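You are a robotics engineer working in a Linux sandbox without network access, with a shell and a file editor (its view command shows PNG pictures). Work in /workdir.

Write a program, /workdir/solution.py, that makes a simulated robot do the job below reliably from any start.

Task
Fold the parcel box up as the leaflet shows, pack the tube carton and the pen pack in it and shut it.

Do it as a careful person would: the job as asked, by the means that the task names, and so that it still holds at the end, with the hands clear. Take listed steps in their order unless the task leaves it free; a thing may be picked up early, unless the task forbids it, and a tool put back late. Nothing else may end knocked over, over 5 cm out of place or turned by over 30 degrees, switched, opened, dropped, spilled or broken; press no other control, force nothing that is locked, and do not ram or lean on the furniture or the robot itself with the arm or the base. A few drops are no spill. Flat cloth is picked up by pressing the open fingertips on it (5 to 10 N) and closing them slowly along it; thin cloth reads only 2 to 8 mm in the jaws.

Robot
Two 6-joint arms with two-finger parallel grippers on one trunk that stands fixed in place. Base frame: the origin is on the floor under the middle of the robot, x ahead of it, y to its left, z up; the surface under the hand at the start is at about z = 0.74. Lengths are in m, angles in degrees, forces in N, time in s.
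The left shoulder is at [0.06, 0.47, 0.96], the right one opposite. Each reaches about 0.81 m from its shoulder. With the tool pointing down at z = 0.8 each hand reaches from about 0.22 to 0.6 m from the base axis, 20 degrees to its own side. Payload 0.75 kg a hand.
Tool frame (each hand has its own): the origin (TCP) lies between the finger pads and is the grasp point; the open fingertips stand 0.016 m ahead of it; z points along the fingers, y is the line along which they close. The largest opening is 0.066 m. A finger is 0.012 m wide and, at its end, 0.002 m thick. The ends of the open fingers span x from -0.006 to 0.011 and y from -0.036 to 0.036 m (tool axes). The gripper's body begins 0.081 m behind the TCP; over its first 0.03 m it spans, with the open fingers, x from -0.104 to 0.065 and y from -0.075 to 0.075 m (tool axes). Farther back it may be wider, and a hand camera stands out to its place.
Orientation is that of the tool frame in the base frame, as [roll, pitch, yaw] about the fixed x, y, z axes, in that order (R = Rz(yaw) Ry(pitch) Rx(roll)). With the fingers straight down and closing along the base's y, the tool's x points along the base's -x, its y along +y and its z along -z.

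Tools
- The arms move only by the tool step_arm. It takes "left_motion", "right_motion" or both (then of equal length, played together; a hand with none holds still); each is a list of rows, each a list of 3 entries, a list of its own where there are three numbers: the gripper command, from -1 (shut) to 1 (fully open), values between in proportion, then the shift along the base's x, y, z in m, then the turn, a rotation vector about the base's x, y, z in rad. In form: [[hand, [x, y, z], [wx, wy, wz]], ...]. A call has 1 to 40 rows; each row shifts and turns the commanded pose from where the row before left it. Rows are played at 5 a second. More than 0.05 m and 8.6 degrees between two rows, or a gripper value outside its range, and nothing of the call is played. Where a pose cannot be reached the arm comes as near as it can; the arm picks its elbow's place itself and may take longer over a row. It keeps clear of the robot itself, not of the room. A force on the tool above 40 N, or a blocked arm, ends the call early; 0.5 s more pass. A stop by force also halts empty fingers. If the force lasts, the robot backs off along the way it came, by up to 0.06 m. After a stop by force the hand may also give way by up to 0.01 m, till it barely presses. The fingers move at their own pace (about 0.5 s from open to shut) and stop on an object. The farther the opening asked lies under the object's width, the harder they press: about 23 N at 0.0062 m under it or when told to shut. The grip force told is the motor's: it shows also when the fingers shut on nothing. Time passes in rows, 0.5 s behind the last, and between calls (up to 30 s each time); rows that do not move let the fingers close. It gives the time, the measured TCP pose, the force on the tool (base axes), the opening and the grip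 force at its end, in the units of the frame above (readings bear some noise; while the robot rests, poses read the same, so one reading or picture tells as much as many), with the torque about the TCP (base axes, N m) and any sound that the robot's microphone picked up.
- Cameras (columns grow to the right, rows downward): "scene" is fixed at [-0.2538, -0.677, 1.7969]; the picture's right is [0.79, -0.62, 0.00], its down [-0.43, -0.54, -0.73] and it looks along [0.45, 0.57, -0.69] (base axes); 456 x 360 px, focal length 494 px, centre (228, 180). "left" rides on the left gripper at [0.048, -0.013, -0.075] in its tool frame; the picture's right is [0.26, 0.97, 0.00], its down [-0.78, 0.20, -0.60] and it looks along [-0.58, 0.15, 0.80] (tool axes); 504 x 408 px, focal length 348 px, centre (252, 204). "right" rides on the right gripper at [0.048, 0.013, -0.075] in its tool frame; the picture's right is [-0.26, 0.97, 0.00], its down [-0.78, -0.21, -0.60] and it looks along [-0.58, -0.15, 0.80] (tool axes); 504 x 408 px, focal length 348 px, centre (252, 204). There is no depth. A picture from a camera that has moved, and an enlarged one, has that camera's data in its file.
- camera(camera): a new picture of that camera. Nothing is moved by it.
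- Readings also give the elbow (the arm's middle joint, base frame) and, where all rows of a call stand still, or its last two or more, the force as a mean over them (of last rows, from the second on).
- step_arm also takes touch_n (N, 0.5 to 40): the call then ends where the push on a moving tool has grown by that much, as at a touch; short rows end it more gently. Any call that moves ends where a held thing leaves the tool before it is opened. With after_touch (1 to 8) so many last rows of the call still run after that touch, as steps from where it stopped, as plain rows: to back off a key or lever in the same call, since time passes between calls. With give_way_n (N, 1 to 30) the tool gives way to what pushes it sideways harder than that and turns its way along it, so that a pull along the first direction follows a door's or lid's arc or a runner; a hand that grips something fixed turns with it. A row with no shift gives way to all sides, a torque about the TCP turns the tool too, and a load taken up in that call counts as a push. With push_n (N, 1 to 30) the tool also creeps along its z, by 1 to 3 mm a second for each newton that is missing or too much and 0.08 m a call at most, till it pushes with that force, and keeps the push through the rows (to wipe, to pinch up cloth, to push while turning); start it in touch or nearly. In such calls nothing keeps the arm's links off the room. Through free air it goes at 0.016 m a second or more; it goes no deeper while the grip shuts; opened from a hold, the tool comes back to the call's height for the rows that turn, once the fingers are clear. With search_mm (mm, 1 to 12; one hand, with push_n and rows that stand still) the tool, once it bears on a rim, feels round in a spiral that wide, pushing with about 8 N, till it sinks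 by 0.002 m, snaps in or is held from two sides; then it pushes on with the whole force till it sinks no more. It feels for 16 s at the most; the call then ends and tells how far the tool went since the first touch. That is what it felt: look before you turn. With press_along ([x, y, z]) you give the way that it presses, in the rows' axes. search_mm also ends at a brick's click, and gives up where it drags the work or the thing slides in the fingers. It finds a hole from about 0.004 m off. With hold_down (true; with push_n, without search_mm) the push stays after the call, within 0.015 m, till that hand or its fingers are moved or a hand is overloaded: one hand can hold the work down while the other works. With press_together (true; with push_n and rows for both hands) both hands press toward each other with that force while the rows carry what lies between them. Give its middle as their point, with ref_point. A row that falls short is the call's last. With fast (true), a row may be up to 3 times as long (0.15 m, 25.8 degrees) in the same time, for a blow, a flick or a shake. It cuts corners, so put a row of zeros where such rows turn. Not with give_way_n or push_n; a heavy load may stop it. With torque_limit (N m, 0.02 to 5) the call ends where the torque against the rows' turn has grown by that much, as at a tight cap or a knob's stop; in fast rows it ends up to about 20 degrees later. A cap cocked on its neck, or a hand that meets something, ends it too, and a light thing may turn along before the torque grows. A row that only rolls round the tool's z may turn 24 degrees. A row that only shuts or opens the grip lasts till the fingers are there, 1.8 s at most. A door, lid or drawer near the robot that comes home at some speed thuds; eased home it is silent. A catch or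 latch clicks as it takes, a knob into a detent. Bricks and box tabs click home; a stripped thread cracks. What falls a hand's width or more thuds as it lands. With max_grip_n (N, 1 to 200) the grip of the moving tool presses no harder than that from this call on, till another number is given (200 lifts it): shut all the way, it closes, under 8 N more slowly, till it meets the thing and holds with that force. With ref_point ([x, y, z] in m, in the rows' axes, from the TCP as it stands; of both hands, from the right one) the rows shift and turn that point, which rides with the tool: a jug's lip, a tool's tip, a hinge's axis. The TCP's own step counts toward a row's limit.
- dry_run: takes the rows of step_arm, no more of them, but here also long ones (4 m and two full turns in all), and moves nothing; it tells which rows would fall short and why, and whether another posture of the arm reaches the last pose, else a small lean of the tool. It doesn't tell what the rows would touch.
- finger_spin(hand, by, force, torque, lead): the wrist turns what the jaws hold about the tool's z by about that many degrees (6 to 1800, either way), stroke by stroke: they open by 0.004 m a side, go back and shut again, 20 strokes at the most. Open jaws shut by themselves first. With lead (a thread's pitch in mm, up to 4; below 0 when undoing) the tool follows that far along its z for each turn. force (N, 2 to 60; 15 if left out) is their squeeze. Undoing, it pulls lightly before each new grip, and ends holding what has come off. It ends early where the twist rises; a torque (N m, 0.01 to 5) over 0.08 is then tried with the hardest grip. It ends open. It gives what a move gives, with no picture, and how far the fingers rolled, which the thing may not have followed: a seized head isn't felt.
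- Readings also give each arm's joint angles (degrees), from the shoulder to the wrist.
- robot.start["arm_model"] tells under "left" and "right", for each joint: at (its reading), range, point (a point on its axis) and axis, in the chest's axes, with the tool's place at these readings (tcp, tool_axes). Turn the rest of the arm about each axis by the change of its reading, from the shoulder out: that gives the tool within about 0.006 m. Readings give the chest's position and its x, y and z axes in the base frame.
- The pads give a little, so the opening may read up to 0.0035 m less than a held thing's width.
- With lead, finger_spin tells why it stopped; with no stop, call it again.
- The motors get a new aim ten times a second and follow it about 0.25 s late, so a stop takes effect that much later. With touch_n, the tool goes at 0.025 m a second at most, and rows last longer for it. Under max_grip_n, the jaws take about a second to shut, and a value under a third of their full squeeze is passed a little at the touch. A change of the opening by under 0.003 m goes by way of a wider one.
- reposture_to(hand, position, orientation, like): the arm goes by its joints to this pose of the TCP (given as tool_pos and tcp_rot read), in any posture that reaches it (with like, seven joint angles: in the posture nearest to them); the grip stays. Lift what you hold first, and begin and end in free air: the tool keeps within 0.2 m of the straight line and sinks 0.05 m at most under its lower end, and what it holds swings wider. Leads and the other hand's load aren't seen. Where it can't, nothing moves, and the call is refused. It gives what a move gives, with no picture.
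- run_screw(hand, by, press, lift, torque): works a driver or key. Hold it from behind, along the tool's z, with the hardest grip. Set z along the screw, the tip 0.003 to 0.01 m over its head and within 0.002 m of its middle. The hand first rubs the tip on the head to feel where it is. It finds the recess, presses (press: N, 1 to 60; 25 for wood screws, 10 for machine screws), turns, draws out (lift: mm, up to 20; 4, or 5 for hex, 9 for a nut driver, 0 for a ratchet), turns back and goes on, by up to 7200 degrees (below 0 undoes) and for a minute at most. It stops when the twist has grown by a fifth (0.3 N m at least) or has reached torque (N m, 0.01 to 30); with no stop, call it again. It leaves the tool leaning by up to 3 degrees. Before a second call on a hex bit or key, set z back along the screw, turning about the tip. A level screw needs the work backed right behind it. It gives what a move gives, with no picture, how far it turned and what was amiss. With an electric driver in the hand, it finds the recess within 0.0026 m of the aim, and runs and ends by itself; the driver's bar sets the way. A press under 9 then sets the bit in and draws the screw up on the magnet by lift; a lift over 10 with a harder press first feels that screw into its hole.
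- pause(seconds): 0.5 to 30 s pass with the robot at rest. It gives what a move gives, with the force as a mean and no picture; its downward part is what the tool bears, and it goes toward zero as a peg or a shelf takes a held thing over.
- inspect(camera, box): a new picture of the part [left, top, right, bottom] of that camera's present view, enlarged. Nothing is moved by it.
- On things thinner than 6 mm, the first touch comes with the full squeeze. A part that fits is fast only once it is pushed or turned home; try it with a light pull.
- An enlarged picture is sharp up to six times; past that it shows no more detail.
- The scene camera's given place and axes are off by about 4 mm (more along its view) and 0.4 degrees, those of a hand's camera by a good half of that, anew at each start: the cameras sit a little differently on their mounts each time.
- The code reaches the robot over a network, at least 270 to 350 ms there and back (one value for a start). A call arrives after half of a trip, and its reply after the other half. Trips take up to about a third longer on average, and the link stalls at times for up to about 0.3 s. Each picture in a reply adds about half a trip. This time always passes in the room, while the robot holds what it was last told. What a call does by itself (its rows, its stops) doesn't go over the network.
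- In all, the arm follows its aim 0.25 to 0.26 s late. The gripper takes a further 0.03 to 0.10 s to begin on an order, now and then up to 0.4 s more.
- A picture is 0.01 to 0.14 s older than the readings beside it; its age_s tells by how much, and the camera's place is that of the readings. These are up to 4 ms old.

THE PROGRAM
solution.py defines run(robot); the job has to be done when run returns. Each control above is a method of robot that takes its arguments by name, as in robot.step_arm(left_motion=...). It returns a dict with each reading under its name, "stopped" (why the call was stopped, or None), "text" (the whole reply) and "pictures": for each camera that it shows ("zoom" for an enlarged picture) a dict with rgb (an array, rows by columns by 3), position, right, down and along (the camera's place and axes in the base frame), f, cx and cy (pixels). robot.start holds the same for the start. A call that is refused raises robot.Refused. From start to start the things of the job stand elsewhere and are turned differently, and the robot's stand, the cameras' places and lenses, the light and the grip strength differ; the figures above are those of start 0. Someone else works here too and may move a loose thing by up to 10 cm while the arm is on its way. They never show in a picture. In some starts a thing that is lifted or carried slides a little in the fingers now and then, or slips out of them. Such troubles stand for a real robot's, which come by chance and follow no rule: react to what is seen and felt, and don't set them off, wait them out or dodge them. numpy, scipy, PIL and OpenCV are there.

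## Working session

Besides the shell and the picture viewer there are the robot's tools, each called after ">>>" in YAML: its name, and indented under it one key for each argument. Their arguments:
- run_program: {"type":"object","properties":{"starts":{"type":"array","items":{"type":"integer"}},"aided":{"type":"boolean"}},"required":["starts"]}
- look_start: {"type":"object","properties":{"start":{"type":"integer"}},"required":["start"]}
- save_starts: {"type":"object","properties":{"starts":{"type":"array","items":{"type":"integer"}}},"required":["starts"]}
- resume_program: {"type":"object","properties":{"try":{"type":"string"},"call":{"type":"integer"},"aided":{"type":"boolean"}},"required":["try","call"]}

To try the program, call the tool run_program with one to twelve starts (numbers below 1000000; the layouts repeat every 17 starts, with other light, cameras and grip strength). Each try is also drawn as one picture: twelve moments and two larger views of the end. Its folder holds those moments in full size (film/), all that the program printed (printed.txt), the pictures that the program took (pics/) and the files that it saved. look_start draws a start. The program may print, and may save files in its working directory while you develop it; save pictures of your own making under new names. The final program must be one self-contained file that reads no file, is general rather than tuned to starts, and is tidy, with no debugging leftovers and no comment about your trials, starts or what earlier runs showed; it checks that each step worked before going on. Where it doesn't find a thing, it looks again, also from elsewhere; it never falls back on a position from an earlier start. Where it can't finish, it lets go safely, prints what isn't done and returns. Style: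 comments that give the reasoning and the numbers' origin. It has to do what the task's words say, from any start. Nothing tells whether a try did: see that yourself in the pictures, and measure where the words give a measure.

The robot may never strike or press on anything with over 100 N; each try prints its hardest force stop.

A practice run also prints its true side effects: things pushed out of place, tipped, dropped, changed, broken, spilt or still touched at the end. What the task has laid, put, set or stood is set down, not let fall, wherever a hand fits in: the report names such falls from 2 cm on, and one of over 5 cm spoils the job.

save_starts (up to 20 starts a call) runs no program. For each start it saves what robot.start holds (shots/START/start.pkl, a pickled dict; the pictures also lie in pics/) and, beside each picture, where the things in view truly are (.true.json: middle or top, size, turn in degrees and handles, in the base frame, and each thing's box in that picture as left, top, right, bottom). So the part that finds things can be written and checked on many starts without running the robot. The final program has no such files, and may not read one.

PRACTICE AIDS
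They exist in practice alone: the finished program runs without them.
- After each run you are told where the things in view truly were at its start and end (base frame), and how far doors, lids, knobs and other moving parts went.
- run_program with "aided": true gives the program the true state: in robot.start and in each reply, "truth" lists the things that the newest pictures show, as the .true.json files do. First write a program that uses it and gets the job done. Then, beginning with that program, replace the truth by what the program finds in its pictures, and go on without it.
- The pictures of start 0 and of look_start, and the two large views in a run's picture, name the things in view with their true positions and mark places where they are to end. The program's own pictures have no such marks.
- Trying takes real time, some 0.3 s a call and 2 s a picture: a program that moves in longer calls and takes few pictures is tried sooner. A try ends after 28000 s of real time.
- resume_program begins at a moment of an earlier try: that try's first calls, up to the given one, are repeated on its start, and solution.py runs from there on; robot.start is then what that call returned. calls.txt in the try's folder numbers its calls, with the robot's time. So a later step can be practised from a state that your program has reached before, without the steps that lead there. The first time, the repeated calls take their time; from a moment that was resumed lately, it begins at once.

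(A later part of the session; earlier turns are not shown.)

```bash
cd /workdir; wc -l src/*.py; cat src/fold.py
```

```text
   114 src/box.py
   228 src/calib.py
   379 src/core.py
    41 src/dev.py
   584 src/fold.py
   466 src/fold_v61.py
    13 src/head.py
   303 src/job.py
   314 src/sight.py
    31 src/x1.py
    15 src/x2.py
     6 src/y1.py
  2494 total
# ---------------------------------------------------------------------------
# Folding
# ---------------------------------------------------------------------------
# A crease yields at about 0.25 N m and springs back to about 0.7 of the angle
# that it was folded to, less 15 degrees: to stand square, a panel has to go to
# 145 degrees or more. Creep under load adds some degrees. Points are given as
# (u, v, z) in the box's frame, in mm, and forces in N.

NO_PUSH = np.zeros(3)
HOLD_N = 18         # the table's friction (0.45) then holds the blank against 8 N
HOOK = 52           # where the crease under the front wall's top rests after 110 degrees
FLAP = 65           # where the lid's flap rests after 132 degrees
PARK = {"left": np.array([0.25, 0.50, 0.98]), "right": np.array([0.25, -0.45, 0.98])}
DOWN = tool_axes(-UP, np.array([-1.0, 0, 0]))
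SHUT = [Way(opening=0, rows=1), Way(rows=3)]    # the jaws take three rows to get there


def opened(opening):
    return [Way(opening=opening, rows=1), Way(rows=2)]


class Folder:
    """The moves that fold the blank. One hand holds it down while the other works.

    Each move notes in the box the angles that it should have left; a look has to confirm them.
    """

    def __init__(self, rig):
        self.rig, self.box = rig, None

    def hand(self, end):
        """The hand at the front wall's end (1) or at the lid's end (-1) of the blank."""
        return self.rig.arms["left" if end * self.box.flip > 0 else "right"]

    def park(self, *arms):
        self.rig.travel({arm: Way(PARK[arm.name], DOWN) for arm in arms or self.rig.arms.values()}, 0.2, within=1)

    def press(self, arm, u, v, force=HOLD_N):
        """From just above, set the shut fingertips on the card and bear down."""
        self.rig.move({arm: [Way(self.box.at(u, v, CARD + 5)), Way(push=-force * UP), Way(rows=2)]}, 0.004)

    def hold(self, holder, u, v, lean=-42, force=13):
        """Set the holding hand down at (u, v), leaning out of the other's way, or move it there."""
        box, rig = self.box, self.rig
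        above = Way(box.at(u, v, 18), box.hand(0, lean), 0)
        if holder.push.any():
            rig.move({holder: [Way(push=NO_PUSH), Way(holder.aimed_tip() + 0.012 * UP), above]}, 0.015)
            rig.settle(holder, within=0.002)
        else:
            rig.travel({holder: above}, 0.08, within=0.002)
        self.press(holder, u, v, force)

    def release(self, arm):
        """Stop bearing down and lift the fingertips clear."""
        self.rig.move({arm: [Way(push=NO_PUSH), Way(arm.aimed_tip() + 0.012 * UP)]}, 0.01)

    def grip(self, arm, what):
        """Shut the jaws on card, which reads 1.6 mm or more in them."""
        self.rig.move({arm: [Way(opening=0, push=NO_PUSH, rows=1), Way(rows=3)]})
        if arm.width < 0.001:
            raise Trouble(f"the {what} is not in the jaws")

    def drag(self, place):
        """Slide the open blank to a new place under the fingertips of both hands, or of the one that reaches it."""
        box, rig = self.box, self.rig
        spots = {arm: v for arm, v in ((self.hand(1), 35), (self.hand(-1), -215)) if arm.reaches(box.at(0, v, 0), DOWN)}
        if not spots:
            raise Trouble("the blank is out of reach")
        rig.travel({arm: Way(box.at(0, v, 16), DOWN, 0) for arm, v in spots.items()}, 0.08, within=0.003)
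        rig.move({arm: [Way(box.at(0, v, CARD + 3)), Way(push=-8 * UP), Way(rows=2)]
                  for arm, v in spots.items()}, 0.004)
        self.tell("on", *spots)
        rows = math.ceil(max(np.linalg.norm(Box(*place).at(0, v, 0) - box.at(0, v, 0)) for v in spots.values()) / 0.008)
        places = np.linspace(box.place, place, rows + 1)
        for done in range(0, rows, 3):
            plans = {}
            for arm, v in spots.items():
                # An arm that stretches out sags and digs in, so the load is set anew every 24 mm.
                load = np.clip(0.6 * (12.5 - arm.force[2]) - arm.push[2], 0, 9)
                path = np.array([Box(*each).at(0, v, CARD + 3) for each in places[done:done + 4]])
                plans[arm] = [Way(point, push=3.5 * step / max(np.linalg.norm(step), 0.001) - load * UP, rows=1)
                              for point, step in zip(path[1:], np.diff(path, axis=0))]
            rig.move(plans)
            self.tell("dragged", *spots)
        rig.move({arm: [Way(push=NO_PUSH, rows=3), Way(arm.aimed_tip() + 0.02 * UP, rows=2)] for arm in spots})
        box.place = place

    # The side walls. Card that lies flat gives no edge to get under, and a side
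    # wall's crease is too stiff to be lifted by friction on its edge. An ear's
    # crease is a quarter as long: the ear is lifted first and serves as a handle.

    def grip_ear(self, s):
        """Prise up the front ear on the far (1) or the near (-1) side by its cut end, and grip it once it stands."""
        box, rig = self.box, self.rig
        arm, holder = self.hand(1), self.hand(-1)
        ear, out, spot = SIDE_NAME[s] + " front ear", box.along(0, 1, 0), (46 if s > 0 else -58, -25)

        def at(angle, radius=58):
            return box.arc(ear, angle, radius, 109 * s) + 0.0017 * UP

        rig.travel({arm: Way(at(0, 68) + 0.01 * UP, box.hand(0, 10), 0.045, finger=out),
                    holder: Way(box.at(*spot, 16), box.hand(0, -42), 0)}, 0.08)
        self.press(holder, *spot)
        if box.angle[ear] < 15:
            # The finger bears on the table, so that it cannot miss the edge, and then
            # on the edge with 14 N, of which friction (0.4) gives enough to lift it.
            rig.move({arm: [Way(at(0, 63), finger=out), Way(push=-6 * UP)]}, 0.003)
            rig.move({arm: [Way(push=-5 * out - 6 * UP), Way(at(0), finger=out),
                            Way(push=-14 * out - 6 * UP, rows=3), Way(push=-14 * out, rows=3)],
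                      holder: [Way(rows=3), Way(push=7 * out - HOLD_N * UP, rows=4)]}, 0.003)
            rig.move({arm: [Way(at(angle), finger=out,
                                push=force * box.normal(ear, angle + 90) + 2.5 * box.normal(ear, angle))
                            for angle, force in ((14, 14), (28, 13), (40, 11), (50, 8))]}, 0.002)
            self.tell("prised", arm, holder)
            rig.move({arm: [Way(at(50, 66), finger=out, push=NO_PUSH), Way(box.at(109 * s, 146, 30), finger=out)],
                      holder: Way(push=-HOLD_N * UP, rows=4)}, 0.008)
        # The ear now rests at about 25 degrees: come in under it and stand it up between the jaws.
        box.angle[ear] = 88
        rig.move({arm: [Way(box.at(109 * s, 146, 7), finger=out, rows=3), Way(box.at(109 * s, 130, 9), finger=out)]
                       + [Way(at(angle) - 0.018 * UP, finger=out, push=-2 * out) for angle in (40, 55)]
                       + [Way(box.on(ear, 109 * s, 119), box.hand(0, 0))]}, 0.005)
        self.grip(arm, ear)
        self.tell("gripped", arm)

    def pull_side(self, s):
        """Tip a side wall up by its gripped ear, so that it keeps a bend. The ear cannot turn in the pads."""
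        box, rig = self.box, self.rig
        arm, holder = self.hand(1), self.hand(-1)
        side, ear = SIDE_NAME[s] + " side", SIDE_NAME[s] + " front ear"

        def at(angle, force):
            box.angle[side] = angle
            return Way(box.on(ear, 109 * s, 119), box.hand(-0.8 * angle * s, 0),
                       push=force * box.normal(side, angle + 30))

        # Far out on the table the wrist does not bend all the way.
        rig.move({arm: [way for way in (at(angle, 4) for angle in (15, 30, 45, 52, 60)) if arm.can_take(way)],
                  holder: Way(push=box.along(2 * s, 0, -HOLD_N), rows=4)}, 0.004)
        self.tell("pulled", arm, holder)
        rig.move({arm: [at(30, 0), *opened(0.045), Way(box.at(80 * s, 85, 75))],
                  holder: Way(push=-HOLD_N * UP, rows=4)}, 0.008)
        box.angle[side], box.angle[ear] = 25, 48

    def fold_side(self, s):
        box, rig = self.box, self.rig
        arm, holder = self.hand(1), self.hand(-1)
        side, out = SIDE_NAME[s] + " side", box.along(s, 0, 0)
        if box.angle[side] < 15:
            self.grip_ear(s)
            self.pull_side(s)
        self.hold(holder, -30 * s, 0, force=HOLD_N)
        beside = Way(box.at(144 * s, 60, 8), box.hand(8 * s, 0, (0, -s)), 0.06, finger=out)
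        rig.travel({arm: beside}, 0.075, within=0.002)
        rig.move({arm: [Way(box.arc(side, angle, 45, 60) - 0.012 * UP, finger=out, push=-force * out)
                        for angle, force in ((25, 2), (45, 5), (60, 7), (75, 7))]}, 0.005)
        self.tell("75", arm)

        # The bent ear would meet the base and block the wall at square. So the hand
        # rolls about the outer finger, and the inner one sweeps the ear straight again.
        def rolled(angle):
            return Way(box.at(s * (93 + 10 * sin(angle)), 66, 31), box.hand(0, 0, (-sin(angle), -s * cos(angle))),
                       0.045, -8 * out, finger=box.along(s * cos(angle), -sin(angle), 0))

        rig.move({arm: rolled(0)}, 0.003)
        rig.move({arm: [rolled(angle) for angle in (15, 30, 45, 60, 75, 92)] + [Way(rows=2)]}, 0.003)
        self.tell("straight", arm)
        rig.move({arm: [rolled(angle) for angle in range(60, -1, -15)]}, 0.006)

        # At 147 degrees the ears lie on the front and back walls: the side goes no farther.
        def over(angle, force, lift=0.0, opening=None):
            return Way(box.arc(side, angle, 33, 62) + (0.0017 + lift) * UP, opening=opening, finger=out,
                       push=force * box.normal(side, angle))

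        rig.move({arm: [over(angle, 7, opening=0.025) for angle in np.linspace(90, 147, 7)] + [Way(rows=2)]}, 0.004)
        self.tell("over", arm)
        rig.insist({arm: box.normal(side, 147)}, 11, within=0.0015)
        rig.pause(8)
        self.tell(f"insisted {arm.push}", arm, holder)
        rig.move({arm: [over(angle, 0) for angle in np.linspace(147, 70, 7)] + [over(70, 0, 0.04)]}, 0.01)
        self.release(holder)
        box.angle[side], box.angle[SIDE_NAME[s] + " front ear"] = 87, -5

    def fold_ears(self, end, ears):
        """Grip each of `ears` at the front (1) or the back (-1), turn it far in and let it spring back."""
        box, rig = self.box, self.rig
        arm, holder = self.hand(end), self.hand(-end)
        spot = (0, -50 * end)
        # The front ears are to rest at 82 degrees, well under the front wall's hook. The back ears
        # have to rest at 87 or more, or the rising back wall wedges itself under their tips.
        most, dwell, rest = (143, 3, 83) if end > 0 else (150, 10, 88)
        for ear in ears:
            s = 1 if ear.startswith("far") else -1
            start = box.angle[ear] if box.angle[ear] > 15 else -10

            def at(angle, opening=None, force=0.0):
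                R = box.hand(0, 6 * end, (-sin(angle), s * end * cos(angle)))
                return Way(box.arc(ear, angle, 39, 115 * s, -CARD / 2), R, opening, force * box.normal(ear, angle))

            plans = {arm: at(start, 0.05)}
            if not holder.push.any():
                plans[holder] = Way(box.at(*spot, 16), box.hand(0, -40 * end), 0)
            rig.travel(plans, 0.07, within=0.002)
            if holder in plans:
                self.press(holder, *spot)
            self.grip(arm, ear)
            rig.move({arm: [at(angle, force=2) for angle in np.linspace(start + 10, most, 12)] + [Way(rows=2)]}, 0.008)
            rig.pause(dwell)
            self.tell(ear, arm)
            box.angle[ear] = rest
            rig.move({arm: [at(angle) for angle in np.linspace(130, rest + 2, 4)] + opened(0.03)
                           + [Way(at(rest + 2).point + 0.045 * UP)]}, 0.014)
        self.release(holder)

    # The front wall. Its top and the inner wall are first creased into a hook on
    # the table; rolled on an upright wall they would push the ears over.

    def curl_front(self):
        box, rig = self.box, self.rig
        arm, holder = self.hand(1), self.hand(-1)
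        out = box.along(0, 1, 0)

        def at(roll, radius=36, u=0):
            return box.arc("top", roll, radius, u, np.interp(roll, [0, 90, 180], [1, 4, 7]))

        if box.angle["top"] < 25:
            # The blank is lifted by its near wall, so that a finger fits under the inner wall.
            # A leaning finger that touched the table would dig in: it stays 8 mm above it.
            wall = box.arc("near side", box.angle["near side"], 22, 0, -CARD / 2)
            rig.travel({holder: Way(wall, box.hand(0, -15, (0, -1)), 0.05),
                        arm: Way(box.at(-35, 195, 10), box.hand(0, 54), WIDEST, finger=out)}, 0.08)
            self.grip(holder, "near side")
            rig.move({holder: Way(wall + 0.036 * UP)}, 0.008)
            rig.move({arm: [Way(box.at(-35, 195, 8), finger=out), Way(box.at(-35, 157, 8), finger=out)]}, 0.008)
            rig.move({holder: [Way(wall + 0.006 * UP), *opened(0.04), Way(rows=1), Way(wall + 0.04 * UP)]}, 0.008)
            self.tell("down", holder, arm)
            self.hold(holder, 0, 113)
            rig.move({arm: [Way(at(roll, 36, -35), finger=out, push=8 * box.normal("top", roll))
                            for roll in range(15, 76, 15)]}, 0.004)
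            self.tell("roll 75", arm, holder)
            rig.move({arm: [Way(at(30, 36, -35), finger=out, push=NO_PUSH), Way(at(20, 85, -35), finger=out),
                            Way(at(15, 70), box.hand(0, 42), 0)]}, 0.012)
            rig.settle(arm, within=0.002)
        else:
            rig.travel({arm: Way(at(15, 70), box.hand(0, 42), 0)}, 0.08, within=0.002)
            self.hold(holder, 0, 113)
        over = [Way(at(roll), push=8 * box.normal("top", roll)) for roll in np.linspace(40, 110, 6)]
        rig.move({arm: [Way(at(15)), *over, Way(rows=3)]}, 0.005)
        self.tell("roll 110", arm, holder)
        rig.move({arm: [Way(at(roll), push=NO_PUSH) for roll in (80, 45)] + [Way(box.at(0, 185, 28))]}, 0.01)
        self.release(holder)
        box.angle["top"] = HOOK

    def lift_hook(self):
        """Grip the hook and raise it, so that the front wall keeps a bend and a finger fits under it."""
        box, rig = self.box, self.rig
        arm = self.hand(1)

        def at(front, radius, opening=None):
            box.angle["front"] = front
            lean = max(90 - HOOK - front, 0)
            return Way(box.arc("top", 90 - lean - front, radius, 0, -CARD / 2), box.hand(0, lean), opening)

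        rig.travel({arm: at(0, 65, 0.032)}, 0.09)
        rig.move({arm: at(0, 24)}, 0.006)
        self.grip(arm, "inner wall")
        rig.move({arm: [at(front, 24) for front in (10, 20, 30, 40, 48, 56)]}, 0.006)
        self.tell("hook up", arm)
        rig.move({arm: [at(40, 24), at(24, 24), *opened(0.032), Way(rows=1), at(24, 70)]}, 0.01)
< truncated lines 282-332 >
...ay(push=NO_PUSH), Way(box.at(0, -10, 14)), Way(box.at(0, -80, 70))]}, 0.015)
        # From 160 degrees on the tabs scrape over the base. The jaws force them over it from
        # as low as they can, where they have the longest lever.
        for way in ((90, 125, 4, 33, 0.001), (90, 140, 2, 36, 0.002), (90, 152, 2, 37, 0.003), (90, 160, 2, 37, 0.004)):
            rig.move({arm: claw(*way)}, 0.003)
        rig.move({arm: [claw(90, 180, 2, 34, 0.004), Way(opening=0, push=NO_PUSH, rows=1), Way(rows=5)]}, 0.003)
        self.tell("pinched", arm)
        if arm.width > 0.012:
            # Rocking the hand lets the inner finger's friction lift the wall off the base.
            rig.move({arm: [Way(R=box.hand(0, lean), rows=5) for lean in (12, -3, 12, 2)]})
            self.tell("rocked", arm)
        if arm.width > 0.012:
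            raise Trouble("the inner wall is stuck")
        box.angle.update(front=90, top=85, inner=95)
        # The tabs stay above their slots till the pinching fingers draw the inner wall down, with
        # about 25 N. A slight lean toward that wall puts more of the force on it.
        start, clicks, force = arm.aimed_tip(), rig.clicks, 4
        while rig.clicks == clicks and np.linalg.norm(arm.force) < 31 and force < 24:
            force += 3 if arm.force[2] < 24 else 1.2
            lower = Way(start - 0.0007 * force * UP, box.hand(0, max(4 - force / 2, -3)), push=-force * UP)
            rig.move({arm: [lower, Way(rows=2)]}, 0.002)
            self.tell("drawn", arm)
        rig.move({arm: [Way(start, box.hand(0, 0), push=NO_PUSH, rows=2), Way(rows=2),
                        *opened(0.03), Way(box.at(0, 78, 70))]}, 0.01)
        self.tell("let go", arm)

    def seat_tabs(self, force):
        """Press on the inner wall's top edge over each tab, which drives it fully home."""
        box, rig = self.box, self.rig
        arm = self.hand(1)
        # The fingertips lie across the edge, at v = 74, and reach from 2 mm behind their origin to 8 mm ahead of it.
        for u in -50, 50:
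            rig.travel({arm: Way(box.at(u, 71, 58), box.hand(0, 0, (0, 1)), 0)}, 0.058)
            rig.move({arm: [Way(box.at(u, 71, 51)), Way(push=-force * UP), Way(rows=3)]}, 0.004)
            self.tell("seated", arm)
            self.release(arm)
        box.angle.update(top=90, inner=90)

    def grip_front(self):
        """Take the locked front wall in the jaws, as a handle for the whole box."""
        box, arm = self.box, self.hand(1)
        self.rig.travel({arm: Way(box.at(0, 78, 24), box.hand(0, 0), 0.04)}, 0.09, within=0.002)
        self.grip(arm, "front wall")

    def slide(self, place):
        """Slide the box to a new place by its front wall."""
        box = self.box
        self.grip_front()
        box.place = place
        self.rig.move({self.hand(1): [Way(box.at(0, 78, 24), box.hand(0, 0)), Way(rows=2),
                                      *opened(0.04), Way(box.at(0, 78, 75))]}, 0.012)

    # The back wall and the lid. The back ears keep the wall from being folded past square,
    # so it springs back to 38 degrees and stands only once the lid is shut.

    def steady(self):
        """Grip the near wall at its front end and bear down, with the hand leaning out of the lid's way."""
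        box, rig, holder = self.box, self.rig, self.hand(1)
        rig.travel({holder: Way(box.at(-91.3, 27, 35), box.hand(0, 49, (0, 1)), 0.04)}, 0.09, within=0.002)
        self.grip(holder, "near side")
        rig.move({holder: [Way(push=-10 * UP), Way(rows=2)]})

    def unsteady(self):
        self.rig.move({self.hand(1): [Way(push=NO_PUSH), *opened(0.025), Way(self.box.at(-91.3, 120, 100))]}, 0.015)

    def raise_back(self):
        """Lift the lid till the back wall stands square, and let it down to where the wall springs back."""
        box, rig = self.box, self.rig
        arm, holder, out = self.hand(-1), self.hand(1), box.along(0, -1, 0)
        # The flap has to stay between the open fingers, and reaches farther while it is flat.
        height, radius = (9, 150) if box.angle["flap"] < 30 else (35, 128)
        rig.travel({arm: Way(box.at(0, -335, height), box.hand(0, -54), WIDEST, finger=out)}, 0.1, within=0.002)
        under = Way(box.at(0, -293, 9), finger=out)
        if box.angle["back"] + box.angle["lid"] < 4:
            # Tilted by 6 degrees, the box lifts the flap's end off the table.
            self.grip_front()
            rig.move({holder: [Way(box.at(0, 81, 25), box.hand(0, 6), rows=4), Way(rows=2)]})
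            rig.move({arm: under}, 0.008)
            rig.move({holder: [Way(box.at(0, 78, 24), box.hand(0, 0), rows=3), *opened(0.04)]})
        self.steady()
        rig.move({arm: [under, Way(box.at(0, -132 - radius, 10), finger=out)]}, 0.01)

        def at(back, lid, gap=0):
            box.angle.update(back=back, lid=lid)
            return Way(box.arc("lid", lid, radius, 0, gap), finger=out)

        rig.move({arm: [at(15, 8), at(30, 20), *(at(back, 25) for back in (45, 60, 75, 90)), Way(rows=3)]}, 0.012)
        self.tell("back up", arm, holder)
        rig.move({arm: [at(75, 15), at(55, 10), at(38, 8, 15),
                        Way(at(38, 8, 15).point + 0.06 * out + 0.045 * UP, finger=out)]}, 0.015)
        self.unsteady()

    def lay_back(self):
        """Press the lid down again, for the table has to back it while its wings and flap are folded.

        It then hovers, so that a finger fits under them.
        """
        box, rig = self.box, self.rig
        arm, holder = self.hand(-1), self.hand(1)
        raised = np.array([box.angle["back"], box.angle["lid"]])

        def at(part, gap):
            box.angle["back"], box.angle["lid"] = part * raised
            return Way(box.on("lid", 0, -170, CARD + gap), box.hand(0, 5), 0)

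        rig.travel({arm: at(1, 20), holder: Way(box.at(0, 15, 18), box.hand(0, 25), 0)}, 0.21, within=0.003)
        self.press(holder, 0, 15, 13)
        self.tell("above", arm, holder)
        rig.move({arm: [at(part, 2) for part in (1, 0.7, 0.4, 0.15)]}, 0.006)
        self.press(arm, 0, -170, 14)
        self.tell("laid", arm, holder)
        rig.pause(5)
        rig.move({arm: [Way(push=NO_PUSH), Way(box.at(0, -170, 60))]}, 0.008)
        self.tell("up again", arm, holder)
        self.release(holder)
        box.angle.update(back=6, lid=4)

    def pin_lid(self, u, v_outside, v_under, spot):
        """Lay a finger under the hovering lid's rim and press the lid flat. Gives the box as it then lies."""
        box, rig = self.box, self.rig
        arm, holder, out = self.hand(-1), self.hand(1), box.along(0, -1, 0)
        rig.travel({arm: Way(box.at(u, v_outside, 9), box.hand(0, -54), WIDEST, finger=out),
                    holder: Way(box.on("lid", *spot, 15), box.hand(0, 25), 0)}, 0.1, within=0.002)
        rig.move({arm: Way(box.at(u, v_under, 9), finger=out)}, 0.01)
        self.press(holder, *spot, 20)
        self.tell("flat", holder, arm)
        flat = box.copy()
        flat.angle.update(back=0, lid=0)
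        return flat

    def unpin_lid(self, spot):
        self.rig.move({self.hand(1): [Way(push=NO_PUSH), Way(self.box.on("lid", *spot, 18))]}, 0.01)

    def fold_wing(self, s):
        """Fold a wing to about 165 degrees: it then rests just past square and enters the box unguided."""
        rig, arm, holder = self.rig, self.hand(-1), self.hand(1)
        wing, spot = SIDE_NAME[s] + " wing", (35 * s, -202)
        box = self.pin_lid(123 * s, -290, -246, spot)
        rear, inward = box.along(0, -1, 0), box.along(-s, 0, 0)
        anchor = holder.tip() - box.at(0, 0, 0)

        def at(angle, force, gap=2):
            # The finger's flank, 8 mm beside its middle, bears on the wing's rear corner.
            point = box.arc(wing, angle, np.interp(angle, [45, 100], [30, 24]), -243, gap + 8 * sin(angle))
            # As the hand rises, its upper finger closes in, away from the holder.
            opening = min(arm.opening, np.interp(angle, [45, 105], [WIDEST, 0.042]))
            return Way(point, opening=opening, push=force * box.normal(wing, angle), finger=rear)

        def fold(angles, force):
            # The arms are soft sideways: the holder pushes back, and tells how far the box has slid all the same.
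            rig.move({arm: [at(angle, force) for angle in angles] + [Way(rows=2)],
                      holder: Way(push=box.along(6 * s, -3, -20), rows=4)}, 0.004)
            self.tell(f"{angles[-1]}", holder, arm)
            if np.linalg.norm(arm.force) > 28:      # a free wing takes 15 N at most
                raise Trouble(f"the {wing} has caught on the finger")
            box.place[:2] = (holder.tip() - anchor)[:2]
            rig.move({arm: [at(angles[-1], force), Way(rows=2)]}, 0.004)
            rig.insist({arm: inward}, 14, within=0.003)
            self.tell(f"  insisted {box.local(arm.aimed_tip())} {arm.push}", holder, arm)

        # The lower of the open fingers lifts the wing; the shut fingers, which clear the holder, fold it over.
        fold((45, 65, 85, 105), 9)
        rig.move({arm: [at(70, 0, 6), Way(box.at(131 * s, -243, 20), box.hand(0, -45), finger=rear),
                        Way(opening=0, finger=rear, rows=4), Way(box.at(131 * s, -243, 9), finger=rear),
                        Way(rows=1)]}, 0.008)
        self.tell("shut", holder, arm)
        fold((55, 70, 90, 115), 8)
        # The arm yields more on the near side and falls short there, for which a farther aim and creep make up.
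        fold((135, 151 if s > 0 else 156), 7)
        if s < 0:
            rig.pause(4)
        rig.move({arm: [at(angle, 0, 4) for angle in (135, 110, 85)]
                       + [Way(box.at(110 * s, -270, 50)), Way(box.at(110 * s, -315, 70))],
                  holder: Way(push=-20 * UP, rows=4)}, 0.01)
        self.box.place = box.place
        self.unpin_lid(spot)
        self.box.angle[wing] = 95

    def fold_flap(self):
        """Fold the flap so that it rests short of square: its spring against the front wall keeps the lid shut."""
        rig, arm = self.rig, self.hand(-1)
        box = self.pin_lid(0, -335, -302, (0, -205))
        out = box.along(0, -1, 0)

        def at(angle, radius, gap, force, R=None):
            return Way(box.arc("flap", angle, radius, 0, gap), R, push=force * box.normal("flap", angle), finger=out)

        rig.move({arm: [at(angle, 23, 0, 7) for angle in (45, 65, 85)] + [Way(rows=2)]}, 0.003)
        self.tell("85", arm)
        rig.move({arm: [at(60, 25, 6, 0), at(30, 45, 6, 0), at(30, 50, 6, 0, box.hand(0, -45)),
                        Way(opening=0, finger=out, rows=4), Way(rows=2)]}, 0.008)
        rig.move({arm: [at(40, 25, 3, 0)] + [at(angle, 23, 2, 7) for angle in (60, 80, 100, 132)]}, 0.004)
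        self.tell("over", arm)
        rig.move({arm: [at(angle, 26, 4, 0) for angle in (110, 85, 60)]
                       + [Way(box.at(0, -305, 50)), Way(box.at(0, -315, 70))]}, 0.01)
        self.unpin_lid((0, -205))
        self.box.angle["flap"] = FLAP

    def swing_lid(self):
        """Push the lid from behind till its flap hangs just over the front wall."""
        box, rig, arm = self.box, self.rig, self.hand(-1)
        back0, lid0 = box.angle["back"], box.angle["lid"]
        self.steady()

        def at(back, lid, lean=45, gap=0):
            box.angle.update(back=max(back, back0), lid=max(lid, lid0))
            return Way(box.arc("lid", box.angle["lid"], 100, 0, gap), box.hand(0, -lean), 0)

        near = at(0, 0, 72, 15)
        rig.travel({arm: Way(near.point - 0.09 * near.R[:, 2], near.R, 0)}, 0.1, within=0.003)
        rig.move({arm: [near, at(48, 16, 72), at(62, 20, 65), at(76, 22, 58),
                        at(90, 26, 50), at(90, 38), at(90, 49)]}, 0.008)
        self.tell("49", arm, self.hand(1))
        # From here on the push on the lid holds the box down, and the steadying hand is in the flap's way.
        self.unsteady()
        rig.move({arm: [at(90, 55), at(90, 64)]}, 0.005)

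    def shut(self):
        """Bring the lid over, tuck its flap in behind the front wall and press it home."""
        box, rig = self.box, self.rig
        arm, tucker = self.hand(-1), self.hand(1)
        out, above = box.along(0, 1, 0), box.at(0, -20, 110)
        if box.covered:
            # The flap's edge has caught on the front wall.
            taken = np.clip(box.angle["back"] + box.angle["lid"] - 88, 71, 78)
            rig.travel({arm: Way(above, box.hand(0, -45), 0)}, 0.15, within=0.003)
        else:
            taken = 71
            self.swing_lid()

        def claw(lid, flap, gap=0.0, force=None):
            """The inner finger on the lid, the outer one on the flap."""
            box.angle.update(back=88, lid=lid)
            return Way(box.arc("flap", flap, 25, 0, gap), box.hand(0, 25), 0.038,
                       None if force is None else force * box.normal("flap", 100), finger=out)

        rig.travel({tucker: claw(54, FLAP, 4)}, 0.15, within=0.003)
        rig.move({tucker: [claw(taken, FLAP, 2), Way(rows=2)]}, 0.006)
        rig.settle(tucker)
        self.tell("taken", arm, tucker)
        # The other hand is now free to back the box, which the push on the flap would slide away.
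        rig.move({arm: [Way(above), Way(box.at(0, -105, 75)), Way(box.at(0, -98, 38))]}, 0.015)
        rig.settle(arm)
        rig.move({arm: [Way(box.at(0, -83, 38)), Way(rows=2)]}, 0.004)
        rig.move({tucker: [claw(taken - 1, 85, 0, 2), claw(taken, 105, 0, 3), Way(rows=2)],
                  arm: Way(push=3 * out, rows=5)}, 0.003)
        rig.insist({arm: out, tucker: -out}, 8, within=0.0015)
        self.tell("flap in", arm, tucker)
        # At 80 degrees the flap's edge is only a few mm down behind the wall. So the hand first
        # rolls about its outer finger, just above the wall, and the inner one lowers the lid to 6
        # degrees from shut. Then the outer finger lets the flap go and rises clear of the wall.
        rolled = Way(box.at(0, 75, 55), box.hand(0, 6), 0.046, finger=out, rows=8)
        rig.move({tucker: [claw(80, 105), rolled, Way(rows=2)]}, 0.003)
        self.tell("rolled", arm, tucker)
        eased = Way(tucker.aimed_tip(-out), box.hand(0, -9), 0.062, NO_PUSH, finger=-out, rows=6)
        rig.move({tucker: [eased, Way(rows=2)], arm: Way(push=NO_PUSH, rows=4)})
        self.tell("eased", arm, tucker)
        # The level lid's top is at z = 48.8; it comes back up by about 2 degrees, which is 4 mm here.
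        rig.move({tucker: [Way(box.at(0, 31, 45), finger=-out), Way(rows=2)]}, 0.003)
        rig.insist({tucker: -UP}, 14)
        rig.pause(8)
        self.tell("home", arm, tucker)
        rig.move({tucker: [Way(push=NO_PUSH), Way(box.at(0, 31, 90), finger=-out)],
                  arm: [Way(rows=5), Way(box.at(0, -120, 50))]}, 0.008)
        self.tell("back off", arm, tucker)
        box.angle.update(back=88, lid=92, flap=87)
```

```bash
cd /workdir; grep -nE "^(36[0-9]|37[0-9]|39[5-9]|40[0-2]) " runs/073_start1069/notes.txt | cut -c1-330; cat src/core.py
```

```text
83:367 flat FW=nan WT=90 IW=90 BW=4 LID=2 FS=89 FFE=nan FBE=90 NS=90 NFE=90 NBE=90 NW=18 @0.408,-0.157,-88 r [ -30.9 -202.7    4.3] F[-1.9  4.5 27.9] w0.0 l [-119.8 -229.5   28.8] F[-1.2 -0.9 -3.4] w65.9
84:368 105 FW=nan WT=90 IW=90 BW=4 LID=2 FS=89 FFE=nan FBE=90 NS=90 NFE=90 NBE=90 NW=116 @0.409,-0.157,-88 r [ -31.  -202.3    4.4] F[-1.  16.4 32.6] w0.0 l [ -78.5 -233.3   42.1] F[-6.4 -2.6  2. ] w44.7
86:372 TROUBLE stopped in row 2 (right hand): the force on the tool passed its limit at 40 N (the readings are from after the stop); the commanded pose is now the measured one FW=nan WT=90 IW=90 BW=4 FS=89 FFE=nan FBE=89 NS=90 NFE=90 NBE=90 NW=81 @0.406,-0.163,-92 l [ -95.6 -232.2   40.6] F[-0.7  0.  -0.1] w44.7 r [ -42.2 -209.9
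90:397 flat FW=nan WT=89 IW=90 BW=5 LID=2 FS=89 FFE=nan FBE=89 NS=90 NFE=90 NBE=90 NW=68 @0.402,-0.159,-90 r [ -30.6 -201.     4.4] F[-4.9  9.9 31.2] w0.2 l [-120.1 -225.3   34.2] F[-0.4 -0.6  1. ] w65.9
91:398 105 FW=nan WT=89 IW=90 BW=5 LID=2 FS=89 FFE=nan FBE=89 NS=90 NFE=90 NBE=90 NW=116 @0.402,-0.159,-90 r [ -30.5 -201.2    4.5] F[-1.2 15.3 34. ] w0.2 l [ -74.5 -231.1   48.3] F[-4.5  0.9  2.8] w44.7
93:401 TROUBLE stopped in row 2 (right hand): the force on the tool passed its limit at 40 N (the readings are from after the stop); the commanded pose is now the measured one FW=nan WT=89 IW=90 BW=4 LID=2 FS=89 FFE=nan FBE=89 NS=90 NFE=90 NBE=90 NW=77 @0.399,-0.164,-93 l [ -96.5 -230.2   43.7] F[-0.8  0.9  1. ] w45.4 r [ -38.4 
import contextlib
import itertools
import math
import re

import cv2
import numpy as np
from scipy.optimize import least_squares
from scipy.spatial.transform import Rotation

TABLE = 0.74
UP = np.array([0.0, 0.0, 1.0])


class Trouble(Exception):
    """A step did not work; the message says which."""


def turn(vector):
    return Rotation.from_rotvec(vector).as_matrix()


def turn_vector(matrix):
    return Rotation.from_matrix(matrix).as_rotvec()


def unit(vector):
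    return np.asarray(vector, float) / np.linalg.norm(vector)


def sin(degrees):
    return math.sin(math.radians(degrees))


def cos(degrees):
    return math.cos(math.radians(degrees))


def tool_axes(along, side):
    """The tool's orientation: fingers along `along`, camera toward `side`."""
    z = unit(along)
    x = unit(side - z * np.dot(side, z))
    return np.stack([x, np.cross(z, x), z], 1)


# ---------------------------------------------------------------------------
# The arms
# ---------------------------------------------------------------------------

# Link lengths as in robot.start["arm_model"]. The upper arm has a 60 mm dog-leg.
UPPER_ARM, DOG_LEG, FOREARM, WRIST_TO_TCP = 0.30594, math.atan2(0.06, 0.3), 0.300, 0.1997
SHOULDER = {"left": np.array([0.06, 0.47, 0.96]), "right": np.array([0.06, -0.47, 0.96])}
JOINT_RANGE = np.radians([[-173, 173], [-102, 68], [4, 176], [-173, 173], [-103, 124], [-173, 173]])
WRIST_TO_TOOL = np.array([[0, 0, 1.0], [0, 1, 0], [-1, 0, 0]])
TIP = 0.016         # the fingertips stand this far ahead of the TCP
WIDEST = 0.066
STRETCH = 0.585     # shoulder to wrist with the elbow still bent by 30 degrees
# Measured on the arms: how far each joint trails its aim through friction, and
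# its stiffness in N m/rad.
DEAD_BAND = np.radians([0.15, 0.7, 0.45, 0.2, 0.35, 0.3])
STIFFNESS = np.array([73.0, 200, 220, 60, 120, 20])


def rot_x(a):
    c, s = math.cos(a), math.sin(a)
    return np.array([[1, 0, 0], [0, c, -s], [0, s, c]])


def rot_y(a):
    c, s = math.cos(a), math.sin(a)
    return np.array([[c, 0, s], [0, 1, 0], [-s, 0, c]])


def rot_z(a):
    c, s = math.cos(a), math.sin(a)
    return np.array([[c, -s, 0], [s, c, 0], [0, 0, 1]])


def forward(name, q, jacobian=False):
    """TCP position and orientation (and the Jacobian) for six joint angles."""
    waist = rot_z(q[0])
    elbow = SHOULDER[name] + waist @ rot_y(q[1] + DOG_LEG) @ [0, 0, UPPER_ARM]
    fore = waist @ rot_y(q[1] + q[2] - math.pi / 2)
    wrist = elbow + fore[:, 0] * FOREARM
    rolled = fore @ rot_x(q[3])
    R = rolled @ rot_y(q[4]) @ rot_x(q[5]) @ WRIST_TO_TOOL
    p = wrist + R[:, 2] * WRIST_TO_TCP
    if not jacobian:
        return p, R
    axes = np.array([UP, waist[:, 1], waist[:, 1], fore[:, 0], rolled[:, 1], R[:, 2]])
    pivots = np.array([SHOULDER[name], SHOULDER[name], elbow, wrist, wrist, wrist])
    return np.vstack([np.cross(axes, p - pivots).T, axes.T])


def inverse(name, p, R):
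    """Joint angles for a TCP pose, elbow up and wrist bent down; None if out of range."""
    d = p - R[:, 2] * WRIST_TO_TCP - SHOULDER[name]
    out, reach = math.hypot(d[0], d[1]), np.linalg.norm(d)
    if not 0.15 < reach < UPPER_ARM + FOREARM - 0.002:
        return None
    upper = math.atan2(out, d[2]) - math.acos(
        (UPPER_ARM ** 2 + reach ** 2 - FOREARM ** 2) / (2 * UPPER_ARM * reach))
    waist = math.atan2(d[1], d[0])
    pitch = math.atan2(UPPER_ARM * math.cos(upper) - d[2], out - UPPER_ARM * math.sin(upper))
    M = (rot_z(waist) @ rot_y(pitch)).T @ R @ WRIST_TO_TOOL.T
    q = np.array([waist, upper - DOG_LEG, pitch + math.pi / 2 - upper + DOG_LEG,
                  math.atan2(M[1, 0], -M[2, 0]), math.acos(np.clip(M[0, 0], -1, 1)),
                  math.atan2(M[0, 1], M[0, 2])])
    return q if ((JOINT_RANGE[:, 0] < q) & (q < JOINT_RANGE[:, 1])).all() else None


class Way:
    """A waypoint; what is left out stays as it was.

    `point` is where the middle between the fingertips goes or, with `finger`
    (a direction), the inner edge of the fingertip on that side. `push` is the
    force that the hand is to exert there.
    """

    def __init__(self, point=None, R=None, opening=None, push=None, finger=None, rows=None):
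        self.point, self.R, self.opening = point, R, opening
        self.push, self.finger, self.rows = push, finger, rows


def tip_offset(R, opening, finger):
    """From the TCP to the fingertip that a Way names, in the base frame."""
    side = 0 if finger is None else np.sign(R[:, 1] @ finger)
    return R @ [0, side * max(opening, 0) / 2, TIP]


class Arm:
    """One arm: turns wanted true poses and forces into rows for step_arm.

    Three things stand between command and fingertip. The joints read a little
    wrong (`offsets`, found with the hand camera). They sag (`sag`, learned
    whenever the hand rests in free air). And they trail and give like springs
    with friction, which is added to the command beforehand; that is also how
    the hand is made to push with a given force.
    """

    def __init__(self, name, reading):
        self.name = name
        self.offsets, self.mount = np.zeros(6), np.zeros(6)
        self.sag = np.zeros(6)
        self.drag = np.zeros(6)     # the way each joint last moved, -1 to 1
        self.read(reading)
        self.opening = self.width
        self.restart()
        self.grey = np.ones(3)      # the colour cast of this hand's camera
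        if "pictures" not in reading: return  # dev
        picture = reading["pictures"][name]
        self.camera_p = (picture["position"] - self.read_p) @ self.read_R
        self.camera_R = self.read_R.T @ camera_axes(picture)

    def read(self, reading):
        name = self.name
        self.read_p = np.array(reading[name + "_tool_pos"])
        self.read_R = Rotation.from_euler("xyz", reading[name + "_tcp_rot"], degrees=True).as_matrix()
        q = np.radians(reading[name + "_joint angles"])[[0, 1, 3, 4, 5, 6]]
        self.q = q * [-1, 1, 1, -1, 1, -1] if name == "left" else q     # the left arm reads mirrored
        self.force = np.array(reading[name + "_ft_force"])
        self.width = reading[name + "_grip_width"]
        shift, twist = self.misreading(self.q)
        self.p, self.R = self.read_p + shift, twist @ self.read_R

    def correct(self, offsets, mount):
        """Take on a new calibration; the hand is then to stay where it truly is."""
        self.offsets, self.mount = offsets, mount
        shift, twist = self.misreading(self.q)
        p, R = self.read_p + shift, twist @ self.read_R
        self.aim_p, self.aim_R = self.aim_p + p - self.p, R @ self.R.T @ self.aim_R
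        self.p, self.R = p, R

    def misreading(self, q):
        p, R = forward(self.name, q)
        true_p, true_R = forward(self.name, q + self.offsets)
        return true_p - p, true_R @ R.T

    def restart(self):
        """Take the present pose as aim and command, as the robot does after a stop."""
        self.sent_p, self.sent_R = self.read_p.copy(), self.read_R.copy()
        self.aim_p, self.aim_R, self.push = self.p.copy(), self.R.copy(), np.zeros(3)
        self.want_p, self.want_R, self.want_q = self.read_p.copy(), self.read_R.copy(), self.q.copy()
        self.command = (self.opening, self.sent_p, self.sent_R)
        self.sag = np.zeros(6)

    def tip(self, finger=None):
        return self.p + tip_offset(self.R, self.width, finger)

    def aimed_tip(self, finger=None):
        return self.aim_p + tip_offset(self.aim_R, self.opening, finger)

    def row(self, p, R, opening, push):
        q = inverse(self.name, p, R)
        if q is None:
            raise Trouble(f"the {self.name} hand cannot reach {np.round(p, 3)}")
        self.aim_p, self.aim_R, self.opening, self.push = p, R, opening, push
        shift, twist = self.misreading(q)
        self.want_p, self.want_R = p - shift - self.sag[:3], turn(-self.sag[3:]) @ twist.T @ R
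        want_q = inverse(self.name, self.want_p, self.want_R)
        if want_q is not None:
            self.drag = np.clip(self.drag + (want_q - self.want_q) / math.radians(0.1), -1, 1)
            self.want_q = want_q
        J = forward(self.name, q, jacobian=True)
        lead = J @ (DEAD_BAND * self.drag + J[:3].T @ push / STIFFNESS)
        # The gripper makes steps under 3 mm by way of a wider opening, so they are saved up.
        grip = opening if abs(opening - self.command[0]) > 0.0032 or opening == 0 else self.command[0]
        self.command = (grip, self.want_p + lead[:3], turn(lead[3:]) @ self.want_R)
        return self.command

    def send(self, command):
        """The row of step_arm that takes the robot's commanded pose on to `command`."""
        grip, p, R = command
        shift, twist = p - self.sent_p, turn_vector(R @ self.sent_R.T)
        part = 1 / max(1, np.linalg.norm(shift) / 0.049, np.linalg.norm(twist) / math.radians(8.5))
        self.sent_p, self.sent_R = self.sent_p + part * shift, turn(part * twist) @ self.sent_R
        return [float(np.clip(2 * grip / WIDEST - 1, -1, 1)), (part * shift).tolist(), (part * twist).tolist()]

    def rows(self, ways, step):
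        """Commands through the waypoints, `step` metres, 6 degrees and 4 N a row at most."""
        rows = []
        for way in ways:
            R0, opening0, push0 = self.aim_R, self.opening, self.push
            point0 = self.aimed_tip(way.finger)
            point = point0 if way.point is None else np.asarray(way.point, float)
            twist = np.zeros(3) if way.R is None else turn_vector(way.R @ R0.T)
            opening = opening0 if way.opening is None else way.opening
            push = push0 if way.push is None else np.asarray(way.push, float)
            count = way.rows or math.ceil(max(1, np.linalg.norm(point - point0) / step,
                                              np.linalg.norm(twist) / math.radians(6),
                                              np.linalg.norm(push - push0) / 4))
            for part in np.arange(1, count + 1) / count:
                R, now = turn(twist * part) @ R0, opening0 + (opening - opening0) * part
                p = point0 + (point - point0) * part - tip_offset(R, now, way.finger)
                rows.append(self.row(p, R, now, push0 + (push - push0) * part))
        return rows

    def reachable(self, point, R):
        """`point` for the fingertips, drawn level toward the shoulder if the arm would be at full stretch."""
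        wrist = point - R[:, 2] * (TIP + WRIST_TO_TCP) - SHOULDER[self.name]
        excess = max(1 - math.sqrt(STRETCH ** 2 - wrist[2] ** 2) / np.linalg.norm(wrist[:2]), 0)
        return point - excess * np.r_[wrist[:2], 0]

    def reaches(self, point, R):
        return np.allclose(self.reachable(point, R), point)

    def can_take(self, way):
        return inverse(self.name, way.point - TIP * way.R[:, 2], way.R) is not None

    def swing(self, way):
        """Waypoints to `way` along a straight line in joint space, which keeps the wrist in range."""
        opening = self.opening if way.opening is None else way.opening
        goal = way.point - tip_offset(way.R, opening, way.finger)
        q0, q1 = inverse(self.name, self.aim_p, self.aim_R), inverse(self.name, goal, way.R)
        if q0 is None or q1 is None:
            raise Trouble(f"the {self.name} hand cannot reach {np.round(goal, 3)}")
        count = math.ceil(max(1, np.abs(q1 - q0).max() / 0.1))
        ways = []
        for part in np.arange(1, count + 1) / count:
            p, R = forward(self.name, q0 + (q1 - q0) * part)
            p[2] = max(p[2], min(self.aim_p[2], goal[2]))
            ways.append(Way(p + R[:, 2] * TIP, R, opening))
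        return ways

    def learn_sag(self):
        # Only most of the error is taken up: joints that reverse overshoot a little.
        sag = np.r_[self.read_p - self.want_p, turn_vector(self.read_R @ self.want_R.T)]
        self.sag += 0.75 * (sag - self.sag)


class Rig:
    """Both arms."""

    def __init__(self, robot):
        self.robot = robot
        self.arms = {name: Arm(name, robot.start) for name in SHOULDER}
        self.reply, self.clicks = robot.start, 0

    def listen(self, reply):
        self.clicks += reply["text"].partition("heard:")[2].count("click")

    def note(self, reply):
        self.reply = reply
        self.listen(reply)
        for arm in self.arms.values():
            arm.read(reply)

    def move(self, plans, step=0.03):
        """Play {arm: waypoints} together. Raises Trouble if the robot stops the call."""
        saved = {arm: dict(vars(arm)) for arm in plans}
        try:
            rows = {arm: arm.rows([ways] if isinstance(ways, Way) else ways, step)
                    for arm, ways in plans.items()}
        except Trouble:
            for arm in plans:
                vars(arm).update(saved[arm])
            raise
        count, done = max(map(len, rows.values())), 0
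        while done < count:
            part = range(done, min(done + 40, count))
            self.note(self.robot.step_arm(**{
                arm.name + "_motion": [arm.send(own[min(i, len(own) - 1)]) for i in part]
                for arm, own in rows.items()}))
            done = part.stop
            short = [line for line in self.reply["text"].splitlines() if "out of reach" in line]
            why = self.reply["stopped"] or (short[0] if short else "")
            if "held thing left" in why:
                # Card that slides out from between two pushing fingers counts as
                # lost. Both hands then rest where they are: go on from there.
                row = re.search(r"row (\d+)", why)
                done = part.start + int(row[1]) if row else done
                count = max(count, done + 2)
                for arm in self.arms.values():
                    arm.sent_p, arm.sent_R = arm.read_p, arm.read_R
                    rows.setdefault(arm, [arm.command])
            elif why:
                for arm in self.arms.values():
                    arm.restart()
                raise Trouble(why)

    def settle(self, *arms, within=0.0012):
        """In free air: learn the sag and close in on the aim."""
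        for _ in range(3):
            for arm in arms:
                if np.linalg.norm(arm.force) > 12:      # the joints' friction reads less in free air
                    raise Trouble(f"the {arm.name} hand met something on its way")
                arm.learn_sag()
            off = [arm for arm in arms
                   if np.linalg.norm(arm.tip() - arm.aimed_tip()) > within
                   or np.linalg.norm(turn_vector(arm.R @ arm.aim_R.T)) > 0.025]
            if not off:
                return
            self.move({arm: Way(rows=2) for arm in off})
            arms = off

    def insist(self, directions, most, within=0.001):
        """Push each of {arm: direction} harder, up to `most` newtons, till it is at its aim that way."""
        for _ in range(6):
            plans = {}
            for arm, direction in directions.items():
                short = (arm.aimed_tip() - arm.tip()) @ direction
                give = np.sum((direction @ forward(arm.name, arm.q, jacobian=True)[:3]) ** 2 / STIFFNESS)
                now = arm.push @ direction
                more = np.clip(now + 0.9 * short / give, 0, most) - now
                if abs(short) > within and abs(more) > 0.1:
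                    plans[arm] = Way(push=arm.push + more * direction, rows=2)
            if not plans:
                return
            self.move(plans)

    def travel(self, plans, height, within=0.0012):
        """Take {arm: waypoint} up to `height` above the table, across and down to the waypoint."""
        moves = {}
        for arm, way in plans.items():
            saved = dict(vars(arm))
            start = arm.aimed_tip()
            ways = [Way(push=np.zeros(3))] if arm.push.any() else []
            if start[2] < TABLE + height:
                ways.append(Way(arm.reachable(np.r_[start[:2], TABLE + height], arm.aim_R)))
            try:
                arm.rows(ways, 0.03)
                above = arm.reachable(np.r_[way.point[:2], max(way.point[2], TABLE + height)], way.R)
                ways += arm.swing(Way(above, way.R, way.opening, finger=way.finger))
            finally:
                vars(arm).update(saved)
            moves[arm] = ways + [Way(way.point, finger=way.finger)]
        self.move(moves)
        self.settle(*plans, within=within)

    def pause(self, seconds):
        self.note(self.robot.pause(seconds=seconds))

    def picture(self, camera):
        reply = self.robot.camera(camera=camera)
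        self.listen(reply)
        return reply["pictures"][camera]
```

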